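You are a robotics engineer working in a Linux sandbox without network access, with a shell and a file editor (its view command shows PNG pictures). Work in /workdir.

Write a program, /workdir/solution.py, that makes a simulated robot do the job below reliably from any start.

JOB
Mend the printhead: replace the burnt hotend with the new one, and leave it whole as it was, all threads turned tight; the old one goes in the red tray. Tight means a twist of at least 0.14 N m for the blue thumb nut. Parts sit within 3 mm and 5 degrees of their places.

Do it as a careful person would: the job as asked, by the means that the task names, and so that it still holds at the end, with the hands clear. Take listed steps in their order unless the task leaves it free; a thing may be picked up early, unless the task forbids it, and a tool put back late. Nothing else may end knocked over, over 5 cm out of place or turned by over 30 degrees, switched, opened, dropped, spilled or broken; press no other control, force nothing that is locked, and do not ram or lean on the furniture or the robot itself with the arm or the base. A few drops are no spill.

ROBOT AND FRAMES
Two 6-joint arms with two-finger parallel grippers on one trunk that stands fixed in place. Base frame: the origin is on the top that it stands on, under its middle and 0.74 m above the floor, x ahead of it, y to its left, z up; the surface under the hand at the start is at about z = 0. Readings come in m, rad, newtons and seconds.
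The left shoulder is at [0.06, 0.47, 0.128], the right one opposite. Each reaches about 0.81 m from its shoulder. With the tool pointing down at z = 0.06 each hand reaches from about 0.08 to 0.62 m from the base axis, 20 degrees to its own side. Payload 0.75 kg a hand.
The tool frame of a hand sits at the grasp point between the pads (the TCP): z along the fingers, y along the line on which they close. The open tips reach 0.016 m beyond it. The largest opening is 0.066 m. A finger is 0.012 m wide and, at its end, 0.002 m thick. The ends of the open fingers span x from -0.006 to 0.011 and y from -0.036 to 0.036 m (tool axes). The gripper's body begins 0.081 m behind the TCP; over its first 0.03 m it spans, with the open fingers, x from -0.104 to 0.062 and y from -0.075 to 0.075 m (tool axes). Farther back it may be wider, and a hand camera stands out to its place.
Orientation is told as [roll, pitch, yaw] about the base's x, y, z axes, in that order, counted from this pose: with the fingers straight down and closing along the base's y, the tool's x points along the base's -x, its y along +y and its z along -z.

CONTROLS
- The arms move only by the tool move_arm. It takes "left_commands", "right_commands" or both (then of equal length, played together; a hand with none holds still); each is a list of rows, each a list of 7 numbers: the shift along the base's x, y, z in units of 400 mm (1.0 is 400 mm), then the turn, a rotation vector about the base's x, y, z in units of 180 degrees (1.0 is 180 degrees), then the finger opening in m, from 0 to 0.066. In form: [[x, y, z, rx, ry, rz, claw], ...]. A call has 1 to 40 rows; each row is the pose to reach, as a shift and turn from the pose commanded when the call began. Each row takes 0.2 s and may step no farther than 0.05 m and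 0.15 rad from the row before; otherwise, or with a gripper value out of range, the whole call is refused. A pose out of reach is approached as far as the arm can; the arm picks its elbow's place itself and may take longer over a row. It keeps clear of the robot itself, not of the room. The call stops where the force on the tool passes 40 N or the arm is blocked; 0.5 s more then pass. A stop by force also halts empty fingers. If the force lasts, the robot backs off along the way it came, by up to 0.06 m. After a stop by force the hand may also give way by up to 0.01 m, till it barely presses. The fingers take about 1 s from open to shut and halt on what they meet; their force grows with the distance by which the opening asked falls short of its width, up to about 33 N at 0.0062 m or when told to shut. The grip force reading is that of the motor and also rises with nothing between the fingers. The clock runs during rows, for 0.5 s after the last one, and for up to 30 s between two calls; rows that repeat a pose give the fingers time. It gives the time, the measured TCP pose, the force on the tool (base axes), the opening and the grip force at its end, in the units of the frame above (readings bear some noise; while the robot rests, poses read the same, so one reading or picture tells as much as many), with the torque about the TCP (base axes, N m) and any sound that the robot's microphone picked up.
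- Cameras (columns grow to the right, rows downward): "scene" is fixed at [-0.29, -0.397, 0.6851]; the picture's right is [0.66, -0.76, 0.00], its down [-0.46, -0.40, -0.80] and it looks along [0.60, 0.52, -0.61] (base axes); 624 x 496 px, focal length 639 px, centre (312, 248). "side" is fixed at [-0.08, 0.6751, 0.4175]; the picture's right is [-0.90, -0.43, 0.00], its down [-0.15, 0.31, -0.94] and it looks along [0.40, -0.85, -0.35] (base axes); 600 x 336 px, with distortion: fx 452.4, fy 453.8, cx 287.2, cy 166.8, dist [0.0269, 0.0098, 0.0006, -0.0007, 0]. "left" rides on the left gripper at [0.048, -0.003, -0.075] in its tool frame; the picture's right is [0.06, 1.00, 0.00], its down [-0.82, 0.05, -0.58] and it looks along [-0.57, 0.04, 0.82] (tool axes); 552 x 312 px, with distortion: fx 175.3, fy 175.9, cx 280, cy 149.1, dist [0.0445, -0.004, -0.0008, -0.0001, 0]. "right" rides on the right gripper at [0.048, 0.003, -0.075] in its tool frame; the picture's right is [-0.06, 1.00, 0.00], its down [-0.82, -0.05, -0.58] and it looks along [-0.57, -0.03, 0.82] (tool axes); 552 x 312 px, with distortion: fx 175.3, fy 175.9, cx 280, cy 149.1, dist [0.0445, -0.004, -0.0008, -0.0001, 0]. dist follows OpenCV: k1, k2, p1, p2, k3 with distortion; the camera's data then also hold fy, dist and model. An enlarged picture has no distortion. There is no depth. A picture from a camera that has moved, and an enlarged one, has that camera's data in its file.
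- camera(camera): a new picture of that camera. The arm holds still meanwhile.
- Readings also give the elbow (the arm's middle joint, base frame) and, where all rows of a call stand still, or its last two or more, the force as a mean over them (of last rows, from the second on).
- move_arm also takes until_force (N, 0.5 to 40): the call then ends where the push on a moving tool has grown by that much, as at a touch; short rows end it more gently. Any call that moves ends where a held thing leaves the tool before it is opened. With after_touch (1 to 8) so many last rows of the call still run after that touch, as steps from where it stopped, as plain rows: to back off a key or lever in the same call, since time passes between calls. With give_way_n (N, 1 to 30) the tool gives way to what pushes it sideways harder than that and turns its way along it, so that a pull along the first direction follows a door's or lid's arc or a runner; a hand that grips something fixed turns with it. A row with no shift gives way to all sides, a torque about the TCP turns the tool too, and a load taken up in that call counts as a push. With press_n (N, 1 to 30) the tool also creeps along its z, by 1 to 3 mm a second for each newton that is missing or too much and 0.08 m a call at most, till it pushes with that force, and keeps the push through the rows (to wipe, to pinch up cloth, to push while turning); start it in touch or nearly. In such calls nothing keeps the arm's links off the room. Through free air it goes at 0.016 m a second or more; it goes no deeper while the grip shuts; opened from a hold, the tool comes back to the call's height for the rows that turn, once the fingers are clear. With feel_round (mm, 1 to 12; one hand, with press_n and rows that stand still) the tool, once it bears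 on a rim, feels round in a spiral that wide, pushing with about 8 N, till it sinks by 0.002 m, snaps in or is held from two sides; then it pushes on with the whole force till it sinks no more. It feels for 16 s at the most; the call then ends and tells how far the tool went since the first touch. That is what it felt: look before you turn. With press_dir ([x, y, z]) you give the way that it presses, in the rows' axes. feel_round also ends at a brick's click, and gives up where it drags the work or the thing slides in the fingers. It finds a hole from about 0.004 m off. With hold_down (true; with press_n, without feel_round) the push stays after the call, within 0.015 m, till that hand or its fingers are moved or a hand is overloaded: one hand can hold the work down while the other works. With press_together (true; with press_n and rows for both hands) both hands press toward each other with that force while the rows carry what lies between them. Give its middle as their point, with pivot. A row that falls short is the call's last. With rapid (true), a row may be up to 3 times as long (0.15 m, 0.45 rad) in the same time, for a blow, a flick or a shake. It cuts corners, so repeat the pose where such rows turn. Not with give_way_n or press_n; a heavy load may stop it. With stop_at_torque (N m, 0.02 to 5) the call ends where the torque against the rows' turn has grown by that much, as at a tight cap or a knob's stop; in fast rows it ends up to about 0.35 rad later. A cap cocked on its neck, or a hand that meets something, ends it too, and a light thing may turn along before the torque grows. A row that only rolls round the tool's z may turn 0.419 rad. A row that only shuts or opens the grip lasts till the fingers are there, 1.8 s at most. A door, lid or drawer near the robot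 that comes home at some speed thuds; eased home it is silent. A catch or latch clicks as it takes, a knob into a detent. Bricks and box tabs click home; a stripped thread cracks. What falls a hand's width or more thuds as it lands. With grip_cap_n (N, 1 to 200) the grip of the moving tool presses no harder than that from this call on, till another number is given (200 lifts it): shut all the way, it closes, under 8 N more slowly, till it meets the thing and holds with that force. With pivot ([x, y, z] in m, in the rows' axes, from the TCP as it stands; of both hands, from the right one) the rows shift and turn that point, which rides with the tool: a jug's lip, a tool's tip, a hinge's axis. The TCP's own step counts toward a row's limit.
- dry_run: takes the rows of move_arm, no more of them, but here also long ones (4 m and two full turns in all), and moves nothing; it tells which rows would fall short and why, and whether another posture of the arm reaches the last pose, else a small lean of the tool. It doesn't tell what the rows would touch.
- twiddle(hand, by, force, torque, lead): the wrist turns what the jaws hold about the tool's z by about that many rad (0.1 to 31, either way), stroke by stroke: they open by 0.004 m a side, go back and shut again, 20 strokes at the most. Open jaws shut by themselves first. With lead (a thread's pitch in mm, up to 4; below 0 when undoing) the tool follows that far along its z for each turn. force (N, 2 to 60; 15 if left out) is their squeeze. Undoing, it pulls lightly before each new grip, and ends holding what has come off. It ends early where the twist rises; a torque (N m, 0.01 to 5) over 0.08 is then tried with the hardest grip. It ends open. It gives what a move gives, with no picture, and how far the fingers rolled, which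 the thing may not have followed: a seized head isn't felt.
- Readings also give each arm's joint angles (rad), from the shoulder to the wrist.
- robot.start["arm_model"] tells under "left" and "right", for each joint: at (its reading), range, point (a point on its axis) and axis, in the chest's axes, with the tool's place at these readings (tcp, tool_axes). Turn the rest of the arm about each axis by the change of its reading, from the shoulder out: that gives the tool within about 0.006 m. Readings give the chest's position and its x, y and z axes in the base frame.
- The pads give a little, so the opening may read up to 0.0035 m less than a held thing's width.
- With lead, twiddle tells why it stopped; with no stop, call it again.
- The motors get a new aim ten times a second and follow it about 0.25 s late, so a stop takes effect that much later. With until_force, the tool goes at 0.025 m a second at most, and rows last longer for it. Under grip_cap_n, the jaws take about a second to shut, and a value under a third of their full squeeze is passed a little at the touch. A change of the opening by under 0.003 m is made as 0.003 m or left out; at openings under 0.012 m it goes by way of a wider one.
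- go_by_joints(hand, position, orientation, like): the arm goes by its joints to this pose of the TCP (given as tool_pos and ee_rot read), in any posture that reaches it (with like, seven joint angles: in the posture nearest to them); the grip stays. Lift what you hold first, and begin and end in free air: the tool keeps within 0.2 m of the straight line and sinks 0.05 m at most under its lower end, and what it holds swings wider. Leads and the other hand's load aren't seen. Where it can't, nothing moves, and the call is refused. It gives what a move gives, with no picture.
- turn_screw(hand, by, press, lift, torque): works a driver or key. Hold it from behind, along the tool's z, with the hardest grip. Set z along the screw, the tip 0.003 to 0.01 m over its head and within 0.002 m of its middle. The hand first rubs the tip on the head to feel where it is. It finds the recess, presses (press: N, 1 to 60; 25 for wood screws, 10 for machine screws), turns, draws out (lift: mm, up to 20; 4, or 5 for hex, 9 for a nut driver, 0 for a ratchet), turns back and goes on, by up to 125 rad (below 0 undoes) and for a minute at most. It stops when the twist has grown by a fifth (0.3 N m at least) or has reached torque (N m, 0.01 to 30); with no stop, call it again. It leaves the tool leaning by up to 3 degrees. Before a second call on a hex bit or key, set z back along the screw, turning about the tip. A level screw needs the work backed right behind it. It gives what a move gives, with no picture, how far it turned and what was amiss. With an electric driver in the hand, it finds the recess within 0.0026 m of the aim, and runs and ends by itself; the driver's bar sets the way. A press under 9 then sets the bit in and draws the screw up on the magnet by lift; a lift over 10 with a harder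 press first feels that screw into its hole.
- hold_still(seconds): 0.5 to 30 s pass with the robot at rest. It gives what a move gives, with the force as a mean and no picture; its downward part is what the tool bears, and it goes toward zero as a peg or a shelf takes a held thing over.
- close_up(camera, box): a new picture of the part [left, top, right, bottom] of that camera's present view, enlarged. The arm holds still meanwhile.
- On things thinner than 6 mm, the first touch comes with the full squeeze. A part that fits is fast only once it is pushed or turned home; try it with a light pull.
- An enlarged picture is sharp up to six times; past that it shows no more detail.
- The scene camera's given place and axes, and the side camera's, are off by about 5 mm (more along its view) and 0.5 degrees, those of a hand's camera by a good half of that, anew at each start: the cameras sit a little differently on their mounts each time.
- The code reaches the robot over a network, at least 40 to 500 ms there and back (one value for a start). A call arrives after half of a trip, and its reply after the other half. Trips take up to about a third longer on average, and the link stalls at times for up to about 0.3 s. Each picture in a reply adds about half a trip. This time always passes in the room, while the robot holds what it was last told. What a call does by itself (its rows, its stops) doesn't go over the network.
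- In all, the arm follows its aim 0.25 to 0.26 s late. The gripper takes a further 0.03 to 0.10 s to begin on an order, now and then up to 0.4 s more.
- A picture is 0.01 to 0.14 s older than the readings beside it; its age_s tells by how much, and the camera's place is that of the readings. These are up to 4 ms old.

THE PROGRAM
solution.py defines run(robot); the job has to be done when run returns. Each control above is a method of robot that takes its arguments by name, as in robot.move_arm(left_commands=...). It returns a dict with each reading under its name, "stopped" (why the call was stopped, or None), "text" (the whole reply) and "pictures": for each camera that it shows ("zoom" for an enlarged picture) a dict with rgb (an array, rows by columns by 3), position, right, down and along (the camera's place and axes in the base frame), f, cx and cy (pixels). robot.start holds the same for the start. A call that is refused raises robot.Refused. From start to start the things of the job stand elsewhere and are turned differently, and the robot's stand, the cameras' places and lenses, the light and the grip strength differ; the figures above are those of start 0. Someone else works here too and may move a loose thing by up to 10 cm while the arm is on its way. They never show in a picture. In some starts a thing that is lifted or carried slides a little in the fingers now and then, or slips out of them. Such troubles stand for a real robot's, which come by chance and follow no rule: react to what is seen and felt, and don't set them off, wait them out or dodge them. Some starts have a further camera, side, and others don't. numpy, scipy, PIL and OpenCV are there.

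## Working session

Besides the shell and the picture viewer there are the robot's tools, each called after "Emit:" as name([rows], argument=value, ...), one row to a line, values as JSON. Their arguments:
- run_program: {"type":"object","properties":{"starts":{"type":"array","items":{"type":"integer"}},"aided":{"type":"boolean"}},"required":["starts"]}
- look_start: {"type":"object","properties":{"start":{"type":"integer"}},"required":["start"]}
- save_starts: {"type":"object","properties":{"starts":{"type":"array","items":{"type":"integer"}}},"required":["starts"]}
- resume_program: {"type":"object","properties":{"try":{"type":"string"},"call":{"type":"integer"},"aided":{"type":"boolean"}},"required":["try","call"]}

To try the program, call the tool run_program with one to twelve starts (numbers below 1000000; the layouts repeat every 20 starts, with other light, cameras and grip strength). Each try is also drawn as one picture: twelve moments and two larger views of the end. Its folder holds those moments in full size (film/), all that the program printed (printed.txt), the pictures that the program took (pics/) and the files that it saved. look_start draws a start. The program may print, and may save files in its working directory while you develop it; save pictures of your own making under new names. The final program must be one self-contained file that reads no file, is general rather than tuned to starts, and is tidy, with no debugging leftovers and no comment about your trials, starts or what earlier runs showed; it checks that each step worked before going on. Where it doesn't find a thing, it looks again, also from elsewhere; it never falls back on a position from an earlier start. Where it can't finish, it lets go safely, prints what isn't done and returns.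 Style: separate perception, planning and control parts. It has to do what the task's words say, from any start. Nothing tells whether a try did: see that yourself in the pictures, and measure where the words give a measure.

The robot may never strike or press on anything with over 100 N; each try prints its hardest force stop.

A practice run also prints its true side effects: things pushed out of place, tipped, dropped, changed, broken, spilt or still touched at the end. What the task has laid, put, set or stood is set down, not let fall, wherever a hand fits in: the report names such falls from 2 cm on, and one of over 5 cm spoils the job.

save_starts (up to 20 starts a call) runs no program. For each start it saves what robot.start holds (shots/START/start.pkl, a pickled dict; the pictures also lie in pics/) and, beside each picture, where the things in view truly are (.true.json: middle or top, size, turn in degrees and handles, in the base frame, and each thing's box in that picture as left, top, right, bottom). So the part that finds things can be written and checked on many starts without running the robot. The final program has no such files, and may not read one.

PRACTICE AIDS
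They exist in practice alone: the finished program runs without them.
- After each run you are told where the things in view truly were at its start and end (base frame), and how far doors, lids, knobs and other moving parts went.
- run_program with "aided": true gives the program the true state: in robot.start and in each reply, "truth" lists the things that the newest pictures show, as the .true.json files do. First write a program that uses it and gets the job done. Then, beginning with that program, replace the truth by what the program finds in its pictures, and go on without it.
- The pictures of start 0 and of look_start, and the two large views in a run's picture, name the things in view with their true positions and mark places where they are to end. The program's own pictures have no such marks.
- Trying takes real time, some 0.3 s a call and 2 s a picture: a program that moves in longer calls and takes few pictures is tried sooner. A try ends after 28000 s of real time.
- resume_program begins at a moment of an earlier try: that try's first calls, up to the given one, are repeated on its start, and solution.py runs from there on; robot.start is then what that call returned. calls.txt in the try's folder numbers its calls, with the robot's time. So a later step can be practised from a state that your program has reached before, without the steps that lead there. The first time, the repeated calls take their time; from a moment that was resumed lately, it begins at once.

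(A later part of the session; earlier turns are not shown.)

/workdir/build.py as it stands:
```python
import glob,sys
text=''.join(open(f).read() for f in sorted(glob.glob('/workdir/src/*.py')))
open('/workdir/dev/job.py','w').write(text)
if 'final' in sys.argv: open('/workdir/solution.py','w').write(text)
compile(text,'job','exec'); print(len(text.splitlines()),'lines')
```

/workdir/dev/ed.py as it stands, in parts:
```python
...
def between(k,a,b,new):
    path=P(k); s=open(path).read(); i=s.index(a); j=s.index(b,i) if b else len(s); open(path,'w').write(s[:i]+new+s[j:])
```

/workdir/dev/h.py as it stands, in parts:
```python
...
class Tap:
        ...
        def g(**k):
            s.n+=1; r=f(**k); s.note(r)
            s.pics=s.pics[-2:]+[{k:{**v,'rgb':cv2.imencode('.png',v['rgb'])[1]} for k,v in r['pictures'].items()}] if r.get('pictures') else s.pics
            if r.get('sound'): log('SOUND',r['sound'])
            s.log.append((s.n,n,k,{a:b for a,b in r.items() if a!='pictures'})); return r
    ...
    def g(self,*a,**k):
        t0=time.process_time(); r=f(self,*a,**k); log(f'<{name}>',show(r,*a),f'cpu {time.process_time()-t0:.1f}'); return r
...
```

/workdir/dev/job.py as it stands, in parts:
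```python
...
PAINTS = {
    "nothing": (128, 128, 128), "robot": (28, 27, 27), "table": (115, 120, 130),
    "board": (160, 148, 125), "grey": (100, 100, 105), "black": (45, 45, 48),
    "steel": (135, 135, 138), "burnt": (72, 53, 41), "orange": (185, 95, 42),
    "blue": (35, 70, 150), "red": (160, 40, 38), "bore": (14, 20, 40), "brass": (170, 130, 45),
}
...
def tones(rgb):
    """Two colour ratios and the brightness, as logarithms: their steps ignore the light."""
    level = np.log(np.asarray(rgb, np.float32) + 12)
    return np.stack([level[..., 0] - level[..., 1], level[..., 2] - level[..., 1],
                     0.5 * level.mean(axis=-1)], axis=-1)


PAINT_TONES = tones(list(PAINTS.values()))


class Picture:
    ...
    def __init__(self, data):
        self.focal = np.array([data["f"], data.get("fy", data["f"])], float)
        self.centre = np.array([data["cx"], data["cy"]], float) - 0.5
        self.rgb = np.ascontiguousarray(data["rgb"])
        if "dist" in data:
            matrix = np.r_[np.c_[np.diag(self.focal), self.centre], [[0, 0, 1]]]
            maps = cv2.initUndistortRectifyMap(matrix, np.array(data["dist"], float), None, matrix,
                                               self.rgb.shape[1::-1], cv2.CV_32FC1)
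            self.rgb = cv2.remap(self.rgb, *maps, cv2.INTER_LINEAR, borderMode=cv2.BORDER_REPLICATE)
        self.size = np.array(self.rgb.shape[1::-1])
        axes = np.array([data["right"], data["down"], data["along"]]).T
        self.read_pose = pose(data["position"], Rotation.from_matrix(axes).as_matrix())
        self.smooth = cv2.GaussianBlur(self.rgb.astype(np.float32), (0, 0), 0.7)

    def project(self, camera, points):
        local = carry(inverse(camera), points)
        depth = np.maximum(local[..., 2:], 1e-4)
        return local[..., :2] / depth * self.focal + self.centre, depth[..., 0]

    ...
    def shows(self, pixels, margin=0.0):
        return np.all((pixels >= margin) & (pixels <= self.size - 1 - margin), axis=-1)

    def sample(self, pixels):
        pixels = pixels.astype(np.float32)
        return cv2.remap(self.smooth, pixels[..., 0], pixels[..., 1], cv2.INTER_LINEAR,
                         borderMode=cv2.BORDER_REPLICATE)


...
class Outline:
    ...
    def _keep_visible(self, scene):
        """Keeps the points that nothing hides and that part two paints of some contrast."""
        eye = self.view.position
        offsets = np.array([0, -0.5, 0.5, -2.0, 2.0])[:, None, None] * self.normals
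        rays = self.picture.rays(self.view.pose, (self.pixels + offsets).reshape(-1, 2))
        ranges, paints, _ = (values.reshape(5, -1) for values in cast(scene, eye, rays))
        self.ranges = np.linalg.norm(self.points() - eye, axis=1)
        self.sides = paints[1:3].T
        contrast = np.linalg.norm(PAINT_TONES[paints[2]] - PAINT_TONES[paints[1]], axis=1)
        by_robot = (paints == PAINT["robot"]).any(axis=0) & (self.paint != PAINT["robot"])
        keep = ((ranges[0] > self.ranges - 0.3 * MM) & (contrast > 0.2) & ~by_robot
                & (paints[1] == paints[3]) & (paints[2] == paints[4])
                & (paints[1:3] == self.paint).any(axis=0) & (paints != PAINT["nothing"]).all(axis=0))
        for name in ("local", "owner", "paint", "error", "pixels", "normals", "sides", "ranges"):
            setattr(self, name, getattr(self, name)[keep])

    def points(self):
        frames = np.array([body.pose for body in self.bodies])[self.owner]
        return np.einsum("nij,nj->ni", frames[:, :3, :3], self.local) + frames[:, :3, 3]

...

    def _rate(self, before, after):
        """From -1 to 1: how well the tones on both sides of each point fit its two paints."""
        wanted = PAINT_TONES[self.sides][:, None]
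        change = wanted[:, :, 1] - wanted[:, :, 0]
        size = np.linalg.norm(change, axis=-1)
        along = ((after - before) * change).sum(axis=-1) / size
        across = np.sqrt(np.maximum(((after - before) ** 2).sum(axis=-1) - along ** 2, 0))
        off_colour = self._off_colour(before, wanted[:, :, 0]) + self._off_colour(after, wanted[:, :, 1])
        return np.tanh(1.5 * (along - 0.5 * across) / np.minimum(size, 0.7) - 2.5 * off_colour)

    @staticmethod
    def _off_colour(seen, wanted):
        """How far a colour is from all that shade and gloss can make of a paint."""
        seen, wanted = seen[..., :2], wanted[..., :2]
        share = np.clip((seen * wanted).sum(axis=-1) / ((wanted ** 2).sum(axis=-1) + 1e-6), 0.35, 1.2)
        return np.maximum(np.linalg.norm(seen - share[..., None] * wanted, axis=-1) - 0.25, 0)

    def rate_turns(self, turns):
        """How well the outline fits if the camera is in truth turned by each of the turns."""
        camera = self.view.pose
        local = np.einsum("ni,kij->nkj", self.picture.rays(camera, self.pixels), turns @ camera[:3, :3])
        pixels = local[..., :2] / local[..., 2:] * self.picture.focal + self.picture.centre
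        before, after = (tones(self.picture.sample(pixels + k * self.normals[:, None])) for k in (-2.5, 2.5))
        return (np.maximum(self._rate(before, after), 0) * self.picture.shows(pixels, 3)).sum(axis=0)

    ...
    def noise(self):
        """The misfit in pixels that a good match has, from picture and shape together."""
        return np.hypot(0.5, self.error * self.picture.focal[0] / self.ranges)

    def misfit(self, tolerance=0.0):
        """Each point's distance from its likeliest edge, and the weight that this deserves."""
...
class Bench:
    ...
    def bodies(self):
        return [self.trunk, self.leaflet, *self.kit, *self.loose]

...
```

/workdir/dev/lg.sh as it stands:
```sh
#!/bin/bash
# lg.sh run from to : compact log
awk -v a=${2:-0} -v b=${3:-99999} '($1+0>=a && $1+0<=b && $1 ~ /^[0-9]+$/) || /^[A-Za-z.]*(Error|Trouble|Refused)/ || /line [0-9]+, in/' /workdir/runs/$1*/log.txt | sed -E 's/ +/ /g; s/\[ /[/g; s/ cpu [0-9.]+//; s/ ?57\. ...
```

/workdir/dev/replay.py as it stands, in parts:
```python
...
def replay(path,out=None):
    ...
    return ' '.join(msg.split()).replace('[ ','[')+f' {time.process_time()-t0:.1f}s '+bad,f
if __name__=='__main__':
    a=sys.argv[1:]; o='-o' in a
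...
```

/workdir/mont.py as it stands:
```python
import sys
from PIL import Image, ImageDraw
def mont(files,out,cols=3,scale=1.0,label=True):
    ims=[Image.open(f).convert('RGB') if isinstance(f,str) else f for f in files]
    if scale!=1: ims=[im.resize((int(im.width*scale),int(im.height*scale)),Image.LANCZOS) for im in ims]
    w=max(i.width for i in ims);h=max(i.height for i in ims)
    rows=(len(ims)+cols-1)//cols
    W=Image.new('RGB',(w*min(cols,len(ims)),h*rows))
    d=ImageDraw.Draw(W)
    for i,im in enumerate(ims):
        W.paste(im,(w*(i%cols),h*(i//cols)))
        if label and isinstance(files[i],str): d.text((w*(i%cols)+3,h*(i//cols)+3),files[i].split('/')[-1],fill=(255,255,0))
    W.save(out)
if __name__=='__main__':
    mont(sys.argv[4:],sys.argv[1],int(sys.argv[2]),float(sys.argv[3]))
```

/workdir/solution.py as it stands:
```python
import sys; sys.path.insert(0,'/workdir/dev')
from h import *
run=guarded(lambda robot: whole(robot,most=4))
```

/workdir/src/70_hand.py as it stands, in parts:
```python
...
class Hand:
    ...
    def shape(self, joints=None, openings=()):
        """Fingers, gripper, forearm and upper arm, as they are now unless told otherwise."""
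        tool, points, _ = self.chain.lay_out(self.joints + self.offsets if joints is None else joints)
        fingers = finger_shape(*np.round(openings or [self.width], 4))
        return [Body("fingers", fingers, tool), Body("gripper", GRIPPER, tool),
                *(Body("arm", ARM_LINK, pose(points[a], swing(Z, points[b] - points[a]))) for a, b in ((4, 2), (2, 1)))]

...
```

Emit:
run_program(starts=[0,2,6,11], aided=true)

```text
start 0: the program ran to its end; ended at 567 s after 398 calls; force stops 0; side effects: none; picture: runs/026_start0/film.png
truly, at the start (base frame, m): new hotend middle [0.201, 0.133, 0.023], turned 171.0 degrees; orange fan cover middle [0.285, 0.02, 0.087], turned -90.0 degrees; blue thumb nut middle [0.285, 0.058, 0.108], turned -90.0 degrees; blue thumb nut middle [0.285, -0.018, 0.108], turned -90.0 degrees; burnt hotend middle [0.285, 0.02, 0.074], turned -90.0 degrees; head scrap top [0.27, -0.185, 0.016], turned -90.0 degrees; red tray middle [0.27, -0.185, 0.024], turned -90.0 degrees; printhead middle [0.285, 0.02, 0.06], turned -90.0 degrees; printhead kit board middle [0.3, 0.02, 0.019], turned -90.0 degrees; leaflet middle [0.583, -0.059, 0.133], turned -101.0 degrees; blue cloth middle [0.314, 0.465, 0.023], its own corners [[0.237, 0.489, 0.001], [0.244, 0.376, 0.007], [0.391, 0.499, 0.001], [0.298, 0.526, 0.018]], 21% lying open
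truly, at the end (base frame, m): new hotend middle [0.205, 0.132, 0.023], turned 171.0 degrees; orange fan cover middle [0.34, 0.192, 0.027], turned 0.0 degrees; blue thumb nut middle [0.349, 0.131, 0.019], turned -121.0 degrees; blue thumb nut middle [0.243, -0.085, 0.019], turned -101.0 degrees; burnt hotend middle [0.362, -0.23, 0.023], turned 0.0 degrees; head scrap top [0.27, -0.185, 0.016], turned -90.0 degrees; blue cloth middle [0.314, 0.465, 0.023], its own corners [[0.237, 0.489, 0.001], [0.244, 0.376, 0.007], [0.391, 0.499, 0.001], [0.298, 0.526, 0.018]], 21% lying open; red tray middle [0.27, -0.185, 0.024], turned -90.0 degrees; printhead middle [0.285, 0.02, 0.06], turned -90.0 degrees
Trouble: the burnt hotend is not where it was expected.
Trouble: the burnt hotend is not where it was expected.
Trouble: the burnt hotend is not where it was expected.
Trouble: the burnt hotend is not where it was expected.
Not done: lay the burnt hotend in the tray; fit the new hotend; fit the fan cover; screw a thumb nut tight; screw a thumb nut tight

start 2: the program ran to its end; ended at 576 s after 374 calls; force stops 0; side effects: hot end burnt is still touched; picture: runs/026_start2/film.png
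truly, at the start (base frame, m): new hotend middle [0.207, -0.023, 0.025], turned 17.0 degrees; orange fan cover middle [0.235, 0.07, 0.087], turned -90.0 degrees; blue thumb nut middle [0.235, 0.108, 0.108], turned -90.0 degrees; blue thumb nut middle [0.235, 0.032, 0.108], turned -90.0 degrees; burnt hotend middle [0.235, 0.07, 0.074], turned -90.0 degrees; head scrap top [0.22, -0.135, 0.016], turned -90.0 degrees; printhead middle [0.235, 0.07, 0.06], turned -90.0 degrees; printhead kit board middle [0.25, 0.07, 0.019], turned -90.0 degrees; leaflet middle [0.52, 0.005, 0.133], turned -77.0 degrees; red tray middle [0.22, -0.135, 0.024], turned -90.0 degrees; blue cloth middle [0.264, 0.515, 0.023], its own corners [[0.187, 0.538, 0.001], [0.194, 0.426, 0.007], [0.341, 0.549, 0.001], [0.248, 0.576, 0.018]], 21% lying open
truly, at the end (base frame, m): new hotend middle [0.207, -0.025, 0.023], turned 19.0 degrees; orange fan cover middle [0.289, 0.23, 0.027], turned -90.0 degrees; blue thumb nut middle [0.192, 0.181, 0.019], turned 73.0 degrees; blue thumb nut middle [0.24, 0.181, 0.019], turned -86.0 degrees; burnt hotend middle [0.228, -0.389, 0.237], turned -34.0 degrees; head scrap top [0.22, -0.135, 0.016], turned -90.0 degrees; blue cloth middle [0.264, 0.515, 0.023], its own corners [[0.187, 0.538, 0.001], [0.194, 0.426, 0.007], [0.341, 0.549, 0.001], [0.248, 0.576, 0.018]], 21% lying open; red tray middle [0.22, -0.135, 0.024], turned -90.0 degrees; printhead middle [0.235, 0.07, 0.06], turned -90.0 degrees; printhead kit board middle [0.25, 0.07, 0.019], turned -90.0 degrees
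Trouble: the burnt hotend is not where it was expected.
Trouble: the burnt hotend is not where it was expected.
Trouble: the burnt hotend is not where it was expected.
Trouble: the bench does not look as expected.
Not done: lay the burnt hotend in the tray; fit the new hotend; fit the fan cover; screw a thumb nut tight; screw a thumb nut tight

start 6: the program ran to its end; ended at 455 s after 367 calls; force stops 0; side effects: none; picture: runs/026_start6/film.png
truly, at the start (base frame, m): new hotend middle [0.24, 0.217, 0.025], turned -98.0 degrees; orange fan cover middle [0.285, 0.02, 0.087], turned -90.0 degrees; blue thumb nut middle [0.285, 0.058, 0.108], turned -90.0 degrees; blue thumb nut middle [0.285, -0.018, 0.108], turned -90.0 degrees; burnt hotend middle [0.285, 0.02, 0.074], turned -90.0 degrees; head scrap top [0.27, -0.185, 0.016], turned -90.0 degrees; red tray middle [0.27, -0.185, 0.024], turned -90.0 degrees; printhead middle [0.285, 0.02, 0.06], turned -90.0 degrees; printhead kit board middle [0.3, 0.02, 0.019], turned -90.0 degrees; leaflet middle [0.576, -0.108, 0.133], turned -99.0 degrees; blue cloth middle [0.314, 0.465, 0.023], its own corners [[0.237, 0.488, 0.001], [0.244, 0.376, 0.007], [0.391, 0.499, 0.001], [0.298, 0.526, 0.018]], 21% lying open
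truly, at the end (base frame, m): new hotend middle [0.24, 0.217, 0.025], turned -98.0 degrees; orange fan cover middle [0.339, 0.194, 0.027], turned 0.0 degrees; blue thumb nut middle [0.363, 0.132, 0.019], turned -114.0 degrees; blue thumb nut middle [0.241, -0.086, 0.019], turned -78.0 degrees; burnt hotend middle [0.355, -0.182, 0.023], turned -180.0 degrees; head scrap top [0.27, -0.185, 0.016], turned -90.0 degrees; blue cloth middle [0.314, 0.465, 0.023], its own corners [[0.237, 0.488, 0.001], [0.244, 0.376, 0.007], [0.391, 0.499, 0.001], [0.298, 0.526, 0.018]], 21% lying open; red tray middle [0.27, -0.185, 0.024], turned -90.0 degrees; printhead middle [0.285, 0.02, 0.06], turned -90.0 degrees
Trouble: the burnt hotend is not where it was expected.
Trouble: the burnt hotend is not where it was expected.
Trouble: the burnt hotend is not where it was expected.
Trouble: the burnt hotend is not where it was expected.
Not done: lay the burnt hotend in the tray; fit the new hotend; fit the fan cover; screw a thumb nut tight; screw a thumb nut tight

start 11: the program ran to its end; ended at 617 s after 388 calls; force stops 0; side effects: none; picture: runs/026_start11/film.png
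truly, at the start (base frame, m): new hotend middle [0.076, 0.078, 0.011], turned 89.0 degrees; orange fan cover middle [0.235, 0.07, 0.087], turned -90.0 degrees; blue thumb nut middle [0.235, 0.108, 0.108], turned -90.0 degrees; blue thumb nut middle [0.235, 0.032, 0.108], turned -90.0 degrees; burnt hotend middle [0.235, 0.07, 0.074], turned -90.0 degrees; head scrap top [0.22, -0.135, 0.016], turned -90.0 degrees; leaflet middle [0.515, -0.02, 0.133], turned -90.0 degrees; red tray middle [0.22, -0.135, 0.024], turned -90.0 degrees; printhead middle [0.235, 0.07, 0.06], turned -90.0 degrees; printhead kit board middle [0.25, 0.07, 0.019], turned -90.0 degrees; blue cloth middle [0.264, 0.515, 0.023], its own corners [[0.187, 0.539, 0.001], [0.194, 0.426, 0.007], [0.341, 0.549, 0.001], [0.248, 0.576, 0.018]], 21% lying open
truly, at the end (base frame, m): new hotend middle [0.076, 0.078, 0.011], turned 89.0 degrees; orange fan cover middle [0.29, 0.231, 0.027], turned -90.0 degrees; blue thumb nut middle [0.24, 0.181, 0.019], turned -74.0 degrees; blue thumb nut middle [0.168, 0.338, 0.019], turned -56.0 degrees; burnt hotend middle [0.31, -0.132, 0.023], turned 0.0 degrees; head scrap top [0.22, -0.135, 0.016], turned -90.0 degrees; blue cloth middle [0.264, 0.515, 0.023], its own corners [[0.187, 0.539, 0.001], [0.194, 0.426, 0.007], [0.341, 0.549, 0.001], [0.248, 0.576, 0.018]], 21% lying open; red tray middle [0.22, -0.135, 0.024], turned -90.0 degrees; printhead middle [0.235, 0.07, 0.06], turned -90.0 degrees; printhead kit board middle [0.25, 0.07, 0.019], turned -90.0 degrees
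Trouble: the bench does not look as expected.
Trouble: the burnt hotend is not where it was expected.
Trouble: the burnt hotend is not where it was expected.
Trouble: the burnt hotend is not where it was expected.
Not done: lay the burnt hotend in the tray; fit the new hotend; fit the fan cover; screw a thumb nut tight; screw a thumb nut tight
```

```bash
cd /workdir; grep -n "== scrap" runs/026*/log.txt | head -8; for s in 0 2; do echo S$s; n=$(grep "== scrap" runs/026_start$s/log.txt | head -1 | awk '{print $1}'); dev/lg.sh 026_start$s $n $((n+50)); done
```

```text
runs/026_start0/log.txt:55: 280   387 == scrap burnt hotend
runs/026_start0/log.txt:65: 327   459 == scrap burnt hotend
runs/026_start0/log.txt:70: 348   488 == scrap burnt hotend
runs/026_start0/log.txt:75: 369   517 == scrap burnt hotend
runs/026_start11/log.txt:63: 294   460 == scrap burnt hotend
runs/026_start11/log.txt:73: 338   532 == scrap burnt hotend
runs/026_start11/log.txt:78: 359   561 == scrap burnt hotend
runs/026_start2/log.txt:54: 269   392 == scrap burnt hotend
S0
 280 387 l (183/204) corr 0.9 | fan cover [(320/390)/(212/232)] at [56.7 172.1 14.1] z[0.2 0.4] T[55 172 15] y0 t0 tool [-4.1 2.5 41.5] w66.1
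 280 387 == scrap burnt hotend
 286 397 <reach> right burnt hotend lean 55 wrist az -90 cam up open 36
 290 413 r (353/425) corr 1.3 | burnt hotend [(49/68)/(22/24)] at [-0. 0. 62.5] z[-0. -0.] T[0 0 62] y-90 t0 tool [-37.7 3.9 38.7] w36.4
 294 417 r (402/464) corr 1.0 | burnt hotend [(67/82)/(24/26)] at [0.1 0.1 62.6] z[-0. 0.] T[0 0 62] y-90 t0 tool [-6.5 1.3 18.7] w36.4
 301 425 r (316/328) corr 2.5 | burnt hotend [(40/76)/(40/48)] at [0.9 1.5 99.2] z[0.6 0.7] T[1 2 99] y-90 t1 tool [-6.8 -0.1 16.3] w20.4
 306 439 r (170/207) corr 4.4 | burnt hotend [(70/83)/(66/111)] at [-12.1 -203.3 66.4] z[57.3 0.5 1. ] T[-11 -203 66] y171 t89 tool [-6.9 -0. 16.5] w20.4
 312 445 r (50/81) corr 0.7 | burnt hotend [(37/80)/(29/102)] at [-16.5 -205.4 21.3] z[57.3 0. 0.2] T[-15 -205 21] y104 t90 tool [-7.1 0. 16.4] w20.4
 316 448 TROUBLE the burnt hotend is not where it was expected
 316 448 r (44/71) corr 0.4 | burnt hotend [(15/62)/(19/103)] at [-17.6 -205.8 14.9] z[57.3 0.1 -0.4] T[-16 -205 15] y72 t90 tool [-7.3 0.4 16.5] w20.4
 320 459 r (82/137) corr 4.0 | burnt hotend [(70/73)/(0/0)] at [-59. -412.4 227.5] z[-46.9 -1.1 32.9] T[-54 -413 223] y-2 t55 tool [-6.4 -0. 15.8] w20.4
 327 459 == scrap burnt hotend
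S2
 269 392 l (284/327) corr 0.7 | fan cover [(345/379)/(236/290)] at [55.5 159.6 14.3] z[0.2 0.2] T[54 160 15] y-90 t0 tool [0.4 0.6 41.9] w65.9
 269 392 == scrap burnt hotend
 275 399 <reach> right burnt hotend lean 55 wrist az -90 cam up open 36
 278 418 r (116/158) corr 9.3 w44.9
 282 425 r (384/461) corr 5.3 | burnt hotend [(49/69)/(0/0)] at [0.1 -0. 63.2] z[0. 0.] T[0 0 62] y-90 t0 tool [-45.9 -0.7 38. ] w35.9
 286 430 r (376/452) corr 1.8 | burnt hotend [(62/81)/(0/0)] at [0.2 -0.2 62.9] z[0. -0.1] T[0 0 62] y-90 t0 tool [-12.8 -2.1 18.8] w35.9
 292 437 r (350/393) corr 1.8 | burnt hotend [(53/81)/(0/0)] at [-0.5 -1.8 94.5] z[0.9 -0.2] T[0 -1 94] y-90 t1 tool [-6.2 -0. 17.1] w20.7
 297 453 r (152/186) corr 12.0 | burnt hotend [(66/79)/(38/104)] at [-10.3 -213.7 61.5] z[57.3 -1.5 1.5] T[-10 -213 62] y94 t89 tool [-5.5 0. 17.8] w20.3
 303 459 TROUBLE the burnt hotend is not where it was expected
 303 459 r (36/59) corr 1.4 | burnt hotend [(16/74)/(7/105)] at [-15. -207. 20.6] z[57.3 -0.1 -0.1] T[-14 -206 20] y84 t91 tool [-6.5 0.7 17. ] w20.3
 307 470 r (32/87) corr 15.7 | burnt hotend [(74/79)/(0/0)] at [-10.7 -467.9 236.1] z[-46.3 0.4 33.7] T[-8 -467 238] y-13 t54 tool [-5.4 -0. 17.9] w20.3
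 314 470 == scrap burnt hotend
 318 484 r (127/167) corr 21.0 | burnt hotend [(53/78)/(26/104)] at [-31.4 -204.1 46.6] z[57.3 0.1 0.9] T[-31 -204 47] y92 t90 tool [-5.2 0. 17.9] w20.3
```

```bash
cd /workdir; python3 mont.py view/a.png 1 1 runs/026_start0/m0306.jpg runs/026_start0/m0316.jpg runs/026_start2/m0303.jpg
```

```text
(no output)
```

View /workdir/view/a.png

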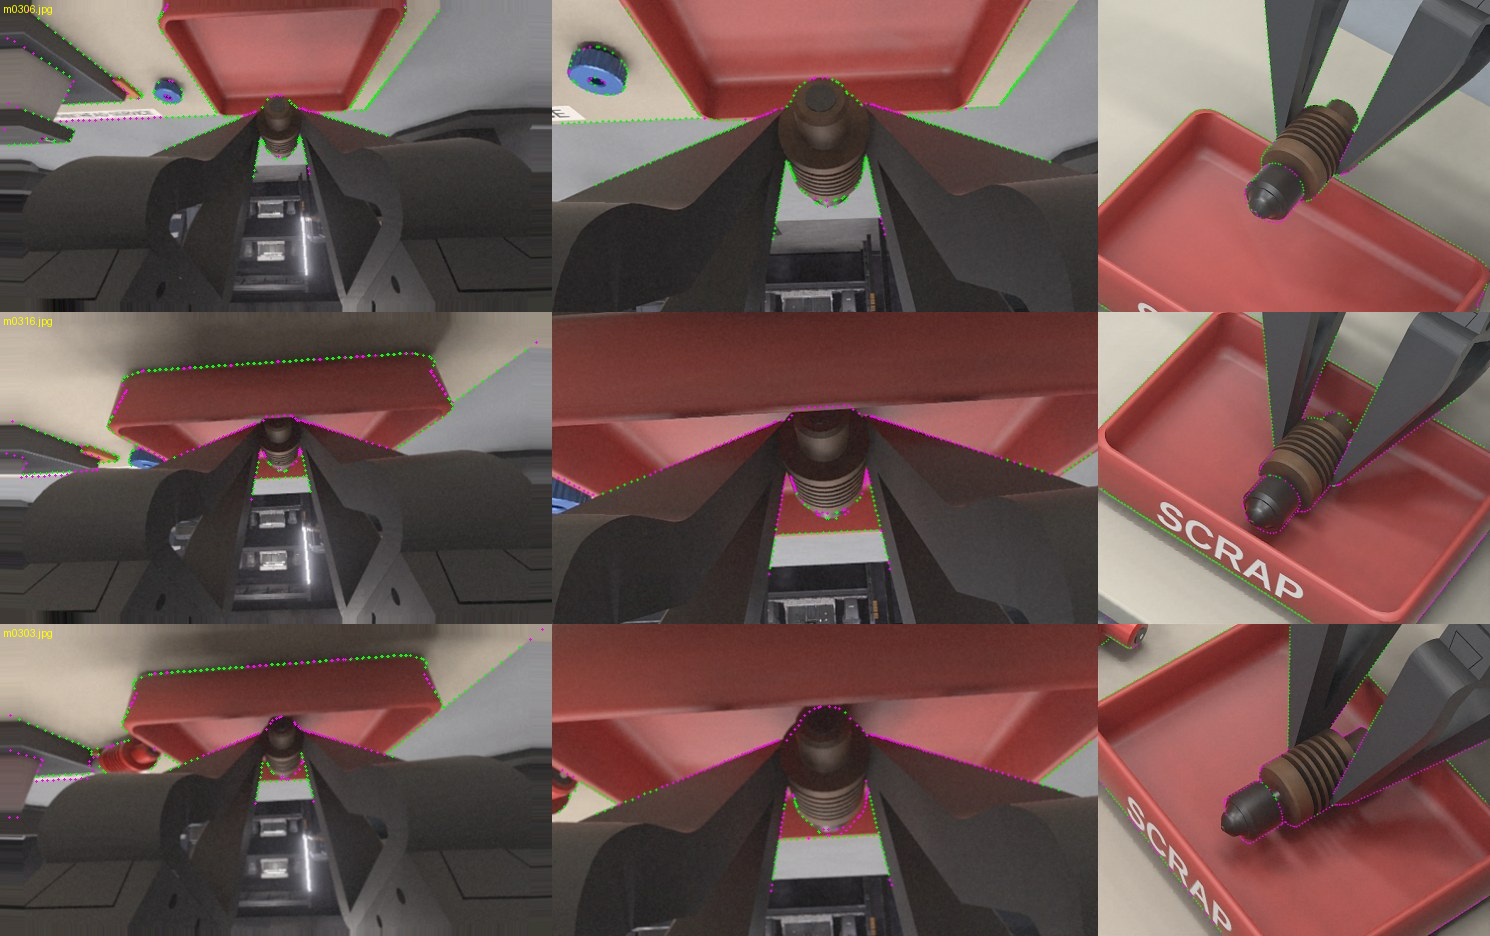

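```bash
cd /workdir/dev; cat > t20.py <<'EOF'
from replay import *
import glob,collections
np.set_printoptions(precision=2)
names=list(PAINTS)
def stats(paths):
    acc=collections.defaultdict(list); pair=collections.defaultdict(list)
    for p in paths:
        try: _,f=replay(p)
        except Exception as e: print(p,e); continue
        for o in f.outlines:
            uv,_=o.picture.project(o.view.pose,o.points()); g=np.abs(o.misfit()[0])<2.5*o.noise()
            for k,s in ((0,-3),(1,3)):
                c=o.picture.sample((uv+s*o.normals)[None])[0]
                for i in range(len(o)): acc[(names[o.sides[i,k]],f.bodies[o.owner[i]].name if 0 else '')].append(c[i])
            for i in range(len(o)): pair[tuple(sorted(names[j] for j in o.sides[i]))].append(g[i])
    for (n,_),v in sorted(acc.items()):
        t=tones(np.array(v)); print(f'{n:7s}{len(v):6d} want',PAINT_TONES[PAINT[n]],'p10',np.percentile(t,10,axis=0),'p50',np.median(t,axis=0),'p90',np.percentile(t,90,axis=0),np.median(v,axis=0).round())
    print(' '.join(f'{a}/{b}:{np.mean(v):.2f}({len(v)})' for (a,b),v in sorted(pair.items()) if len(v)>60))
if __name__=='__main__': stats(sys.argv[1:])
EOF
python3 t20.py ../runs/026_start0/looks/031[26].pkl ../runs/026_start2/looks/0303.pkl; python3 t20.py $(ls ../runs/026_start*/looks/*.pkl | awk 'NR%6==0')
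```

```text
black     333 want [0.   0.05 2.03] p10 [ 0.03 -0.08  1.79] p50 [ 0.27 -0.04  1.94] p90 [0.85 0.02 2.22] [57. 32. 30.]
blue       54 want [-0.56  0.68  2.22] p10 [-0.35  0.23  1.95] p50 [-0.15  0.34  2.05] p90 [0.51 0.5  2.36] [59. 42. 58.]
board    1422 want [ 0.07 -0.16  2.52] p10 [ 0.03 -0.12  1.79] p50 [ 0.1  -0.09  2.22] p90 [ 0.17 -0.07  2.6 ] [82. 73. 66.]
bore        7 want [-0.21  0.49  1.78] p10 [-0.46  0.51  1.75] p50 [-0.41  0.62  1.9 ] p90 [-0.32  0.71  2.24] [15. 30. 67.]
burnt     443 want [ 0.26 -0.2   2.1 ] p10 [ 0.19 -0.17  1.63] p50 [ 0.33 -0.09  1.84] p90 [ 0.61 -0.02  2.07] [44. 24. 21.]
orange     39 want [ 0.61 -0.68  2.32] p10 [ 0.55 -0.58  2.04] p50 [ 0.61 -0.51  2.11] p90 [ 0.65 -0.43  2.31] [111.  54.  27.]
red      2502 want [ 1.2  -0.04  2.17] p10 [ 0.46 -0.1   1.81] p50 [ 0.66 -0.06  2.11] p90 [ 0.95 -0.01  2.35] [102.  43.  40.]
robot    1003 want [0.03 0.   1.84] p10 [ 0.04 -0.08  1.74] p50 [ 0.28 -0.02  1.86] p90 [0.73 0.04 2.03] [43. 25. 24.]
steel      36 want [0.   0.02 2.5 ] p10 [ 0.04 -0.09  1.86] p50 [ 0.08 -0.01  2.05] p90 [0.23 0.01 2.25] [53. 47. 44.]
table     293 want [-0.04  0.07  2.45] p10 [0.   0.   2.19] p50 [0.02 0.02 2.48] p90 [0.15 0.03 2.56] [137. 127. 129.]
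black/board:0.86(76) black/burnt:0.25(67) black/red:0.08(142) board/red:0.77(1119) board/robot:0.80(94) board/table:0.45(75) burnt/red:0.28(325) red/robot:0.34(770) red/table:0.96(124) robot/table:0.82(88)
black   17245 want [0.   0.05 2.03] p10 [-0.02 -0.07  1.79] p50 [0.04 0.01 2.01] p90 [0.13 0.05 2.21] [45. 43. 43.]
blue     5347 want [-0.56  0.68  2.22] p10 [-0.51  0.26  1.89] p50 [-0.32  0.5   2.08] p90 [0.03 0.59 2.28] [35. 48. 82.]
board   25465 want [ 0.07 -0.16  2.52] p10 [ 0.03 -0.13  2.22] p50 [ 0.07 -0.1   2.47] p90 [ 0.11 -0.07  2.6 ] [141. 130. 116.]
bore     1085 want [-0.21  0.49  1.78] p10 [-0.4   0.24  1.64] p50 [-0.15  0.42  1.75] p90 [0.02 0.59 1.97] [13. 18. 34.]
brass       8 want [ 0.25 -0.91  2.37] p10 [ 0.22 -0.45  1.8 ] p50 [ 0.36 -0.23  1.89] p90 [ 0.48 -0.06  2.07] [44. 33. 23.]
burnt    2232 want [ 0.26 -0.2   2.1 ] p10 [ 0.08 -0.23  1.62] p50 [ 0.25 -0.14  1.94] p90 [ 0.44 -0.02  2.19] [50. 35. 29.]
grey     1456 want [0.   0.04 2.37] p10 [-0.02 -0.05  1.99] p50 [ 0.03 -0.    2.22] p90 [0.07 0.04 2.48] [75. 73. 72.]
orange  13355 want [ 0.61 -0.68  2.32] p10 [ 0.43 -0.55  1.98] p50 [ 0.54 -0.41  2.23] p90 [ 0.6  -0.25  2.4 ] [130.  72.  43.]
red      5463 want [ 1.2  -0.04  2.17] p10 [ 0.5  -0.11  1.92] p50 [ 0.76 -0.07  2.15] p90 [ 1.03 -0.01  2.34] [110.  46.  42.]
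robot   11622 want [0.03 0.   1.84] p10 [ 0.01 -0.09  1.83] p50 [ 0.08 -0.04  1.96] p90 [0.25 0.01 2.07] [43. 38. 36.]
steel    5351 want [0.   0.02 2.5 ] p10 [-0.02 -0.05  1.88] p50 [0.03 0.02 2.16] p90 [0.11 0.06 2.55] [64. 62. 64.]
table    6173 want [-0.04  0.07  2.45] p10 [-0.05  0.    2.24] p50 [-0.    0.03  2.4 ] p90 [0.03 0.06 2.51] [107. 109. 113.]
black/blue:0.67(276) black/board:0.87(4755) black/burnt:0.47(311) black/orange:0.82(6267) black/red:0.34(303) black/robot:0.55(1058) black/steel:0.75(4198) black/table:0.79(75) blue/board:0.94(2299) blue/bore:0.69(1070) blue/orange:0.68(1152) blue/robot:0.79(431) board/burnt:1.00(141) board/grey:0.85(1284) board/orange:0.93(3505) board/red:0.84(3120) board/robot:0.98(6293) board/table:0.89(4068) burnt/orange:0.78(648) burnt/red:0.30(563) burnt/robot:0.29(294) burnt/steel:0.62(82) burnt/table:0.66(193) grey/robot:0.51(113) orange/robot:0.79(768) orange/steel:0.65(902) red/robot:0.45(1103) red/table:0.93(262) robot/steel:0.62(64) robot/table:0.95(1483)
```

```bash
cd /workdir; python3 - <<'EOF'
import sys; sys.path.insert(0,'dev'); from ed import *
between('40','    def _rate(self, before, after):','    def rate_turns','''    def _rate(self, before, after):
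        """From -1 to 1: how well the tones on both sides of each point fit its two paints."""
        first, second = np.moveaxis(EDGE_TONES[self.sides], 1, 0)[:, :, None]
        size = np.linalg.norm(second - first, axis=-1)
        along = ((after - before) * (second - first)).sum(axis=-1) / size
        across = np.sqrt(np.maximum(((after - before) ** 2).sum(axis=-1) - along ** 2, 0))
        off_colour = sum(np.minimum(self._off_colour(seen, own), self._off_colour(seen, (first + second) / 2))
                         for seen, own in ((before, first), (after, second)))
        return np.tanh(1.5 * (along - 0.3 * across) / np.minimum(size, 0.5) - 3 * off_colour)

    @staticmethod
    def _off_colour(seen, wanted):
        """How far a colour is from all that shade and gloss can make of a paint."""
        seen, wanted = seen[..., :2], wanted[..., :2]
        share = np.clip((seen * wanted).sum(axis=-1) / ((wanted ** 2).sum(axis=-1) + 1e-6), 0.5, 1.6)
        return np.maximum(np.linalg.norm(seen - share[..., None] * wanted, axis=-1) - 0.2, 0)

''')
sub('40','''PAINT_TONES = tones(list(PAINTS.values()))
''','''PAINT_TONES = tones(list(PAINTS.values()))
EDGE_TONES = PAINT_TONES * [0.65, 0.65, 1]  # Shade and light from the other side dull a paint at its edge.
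''')
sub('40','np.linalg.norm(PAINT_TONES[paints[2]] - PAINT_TONES[paints[1]], axis=1)','np.linalg.norm(EDGE_TONES[paints[2]] - EDGE_TONES[paints[1]], axis=1)')
sub('20','"black": (45, 45, 48)','"black": (40, 40, 42)')
sub('20','"robot": (28, 27, 27)','"robot": (32, 31, 31)')
sub('20','"burnt": (72, 53, 41)','"burnt": (60, 43, 34)')
between('40','        self.rgb = np.ascontiguousarray(data["rgb"])','        axes = np.array([data["right"]','''        self.rgb = np.ascontiguousarray(data["rgb"])
        self.size = np.array(self.rgb.shape[1::-1])
        self.corners = np.array([(0, 0), self.size - 1], float)
        if "dist" in data:
            lens = np.r_[np.c_[np.diag(self.focal), self.centre], [[0, 0, 1]]], np.array(data["dist"], float)
            maps = cv2.initUndistortRectifyMap(*lens, None, lens[0], self.rgb.shape[1::-1], cv2.CV_32FC1)
            self.rgb = cv2.remap(self.rgb, *maps, cv2.INTER_LINEAR, borderMode=cv2.BORDER_REPLICATE)
            self.corners = cv2.undistortPoints(self.corners[:, None], *lens, P=lens[0])[:, 0].clip(0, self.size - 1)
''')
sub('40','(pixels >= margin) & (pixels <= self.size - 1 - margin)','(pixels >= self.corners[0] + margin) & (pixels <= self.corners[1] - margin)')
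EOF
python3 build.py; cd dev; python3 t20.py $(ls ../runs/026_start*/looks/*.pkl | awk 'NR%6==0') | tail -1;  python3 replay.py -o ../runs/026_start0/looks/03[0-2]*.pkl ../runs/026_start2/looks/03[01]*.pkl
```

```text
1840 lines
black/blue:0.79(268) black/board:0.89(4640) black/burnt:0.66(315) black/orange:0.94(6057) black/red:0.46(280) black/steel:0.75(4101) blue/board:0.98(2286) blue/bore:0.85(1061) blue/orange:0.84(1141) blue/robot:0.88(433) board/burnt:1.00(137) board/grey:0.88(1254) board/orange:0.95(3360) board/red:0.89(3021) board/robot:0.98(6299) burnt/orange:0.79(640) burnt/red:0.62(570) burnt/robot:0.48(282) burnt/steel:0.73(83) burnt/table:0.66(194) grey/robot:0.58(113) orange/robot:0.93(769) orange/steel:0.78(899) red/robot:0.71(1102) red/table:0.98(261) robot/steel:0.63(65) robot/table:0.96(1473)
026_start0/0301 (205, 213) corr 2.5 | burnt hotend [(45, 78), (40, 48)] [0.9 1.4 99.1] z[0.7 0.9 57.3] T[1 2 99] y-90 t1 0.7s 
026_start0/0306 (61, 66) corr 4.6 | burnt hotend [(76, 82), (88, 110)] [-11.6 -203.1 66.5] z[57.3 0.7 0.7] T[-11 -203 66] y171 t89 0.7s 
026_start0/0312 (39, 45) corr 0.8 | burnt hotend [(44, 81), (48, 103)] [-16.7 -205.4 21.4] z[57.3 -0. 0.3] T[-15 -205 21] y104 t90 0.7s 
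026_start0/0316 (36, 41) corr 0.5 | burnt hotend [(31, 62), (44, 103)] [-17.3 -205.3 14.8] z[57.3 0.1 -0.4] T[-16 -205 15] y72 t90 0.8s 
026_start0/0320 (54, 59) corr 4.6 | burnt hotend [(69, 73), (0, 0)] [-60.1 -412. 228.4] z[-46.9 -0.9 33. ] T[-54 -413 223] y-2 t55 0.6s 
026_start2/0303 (22, 27) corr 1.4 | burnt hotend [(39, 74), (26, 106)] [-14.6 -206.3 19.5] z[57.3 -0.4 -0.2] T[-14 -206 20] y84 t91 0.7s 
026_start2/0307 (11, 13) corr 13.6 | burnt hotend [(74, 79), (0, 0)] [-9.1 -468. 233.6] z[-46.2 0.2 33.9] T[-8 -467 238] y-13 t54 0.5s 
026_start2/0318 (20, 20) corr 21.0 | burnt hotend [(72, 78), (54, 105)] [-31.7 -204.2 46.7] z[57.3 0.1 0.9] T[-31 -204 47] y92 t90 0.9s 
```

```bash
cd /workdir; python3 - <<'EOF'
import sys; sys.path.insert(0,'dev'); from ed import *
sub('40','np.linalg.norm(EDGE_TONES[paints[2]] - EDGE_TONES[paints[1]], axis=1)','np.linalg.norm(PAINT_TONES[paints[2]] - PAINT_TONES[paints[1]], axis=1)')
EOF
python3 build.py; cd dev; cat > t21.py <<'EOF'
from replay import *
np.set_printoptions(precision=2)
names=list(PAINTS)
m,f=replay('../runs/026_start2/looks/0303.pkl','/workdir/view/r0303.jpg'); print(m)
o=f.outlines[-1]; mine=np.array([b.name=='burnt hotend' for b in o.bodies])[o.owner]
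gaps,_=o.misfit(); uv,_=o.picture.project(o.view.pose,o.points())
for i in np.flatnonzero(mine)[::9]:
    c=o.picture.sample((uv[i]+np.array([-3,3])[:,None]*o.normals[i])[None])[0]
    print([names[j] for j in o.sides[i]],c.round().astype(int).tolist(),tones(c).round(2).tolist().__repr__()[:0],*tones(c),f'max {o.rating[i].max():.2f} at {o.offsets[o.rating[i].argmax()]} gap {gaps[i]:.1f} n {o.noise()[i]:.1f}')
EOF
python3 t21.py
```

```text
1840 lines
026_start2/0303 (42, 49) corr 1.4 | burnt hotend [(39, 74), (27, 106)] [-14.57 -206.24 19.44] z[57.3 -0.4 -0.17] T[-14 -206 20] y84 t91 0.7s 
['black', 'steel'] [[27, 24, 22], [37, 28, 24]]  [ 0.09 -0.04  1.8 ] [ 0.19 -0.12  1.86] max 0.40 at 1 gap 0.9 n 0.9
['black', 'red'] [[130, 57, 54], [145, 63, 61]]  [ 0.73 -0.05  2.23] [ 0.73 -0.03  2.28] max 0.05 at -1 gap 10001.0 n 0.9
['burnt', 'black'] [[29, 10, 10], [30, 14, 14]]  [ 0.59 -0.    1.65] [ 0.47 -0.01  1.71] max 0.12 at 4 gap 10000.7 n 0.9
['red', 'black'] [[155, 68, 65], [49, 30, 27]]  [ 0.74 -0.03  2.31] [ 0.37 -0.07  1.92] max 0.80 at 3 gap 9999.0 n 0.9
['red', 'black'] [[99, 43, 41], [81, 26, 24]]  [ 0.71 -0.03  2.11] [ 0.9  -0.06  1.96] max 0.34 at 4 gap 9999.9 n 0.9
['red', 'black'] [[79, 27, 26], [58, 17, 14]]  [ 0.85 -0.03  1.97] [ 0.89 -0.08  1.81] max 0.18 at 4 gap 10001.2 n 0.9
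['burnt', 'red'] [[54, 27, 20], [98, 49, 47]]  [ 0.54 -0.18  1.89] [ 0.59 -0.04  2.15] max 0.23 at -1 gap 10000.0 n 0.9
['burnt', 'red'] [[36, 16, 14], [36, 14, 14]]  [ 0.53 -0.08  1.75] [0.62 0.   1.73] max 0.20 at -2 gap 9999.9 n 0.9
['red', 'burnt'] [[146, 69, 67], [84, 51, 35]]  [ 0.66 -0.03  2.3 ] [ 0.43 -0.28  2.09] max 0.46 at 2 gap 0.2 n 0.9
['red', 'burnt'] [[151, 69, 66], [65, 31, 23]]  [ 0.7  -0.05  2.31] [ 0.58 -0.2   1.95] max 0.39 at 3 gap 9999.8 n 0.9
['burnt', 'red'] [[15, 10, 10], [31, 12, 11]]  [0.24 0.01 1.58] [ 0.61 -0.02  1.68] max 0.64 at 0 gap -0.3 n 0.9
['red', 'burnt'] [[104, 64, 63], [43, 24, 20]]  [ 0.43 -0.01  2.23] [ 0.42 -0.11  1.85] max 0.40 at 3 gap 10000.9 n 0.9
```

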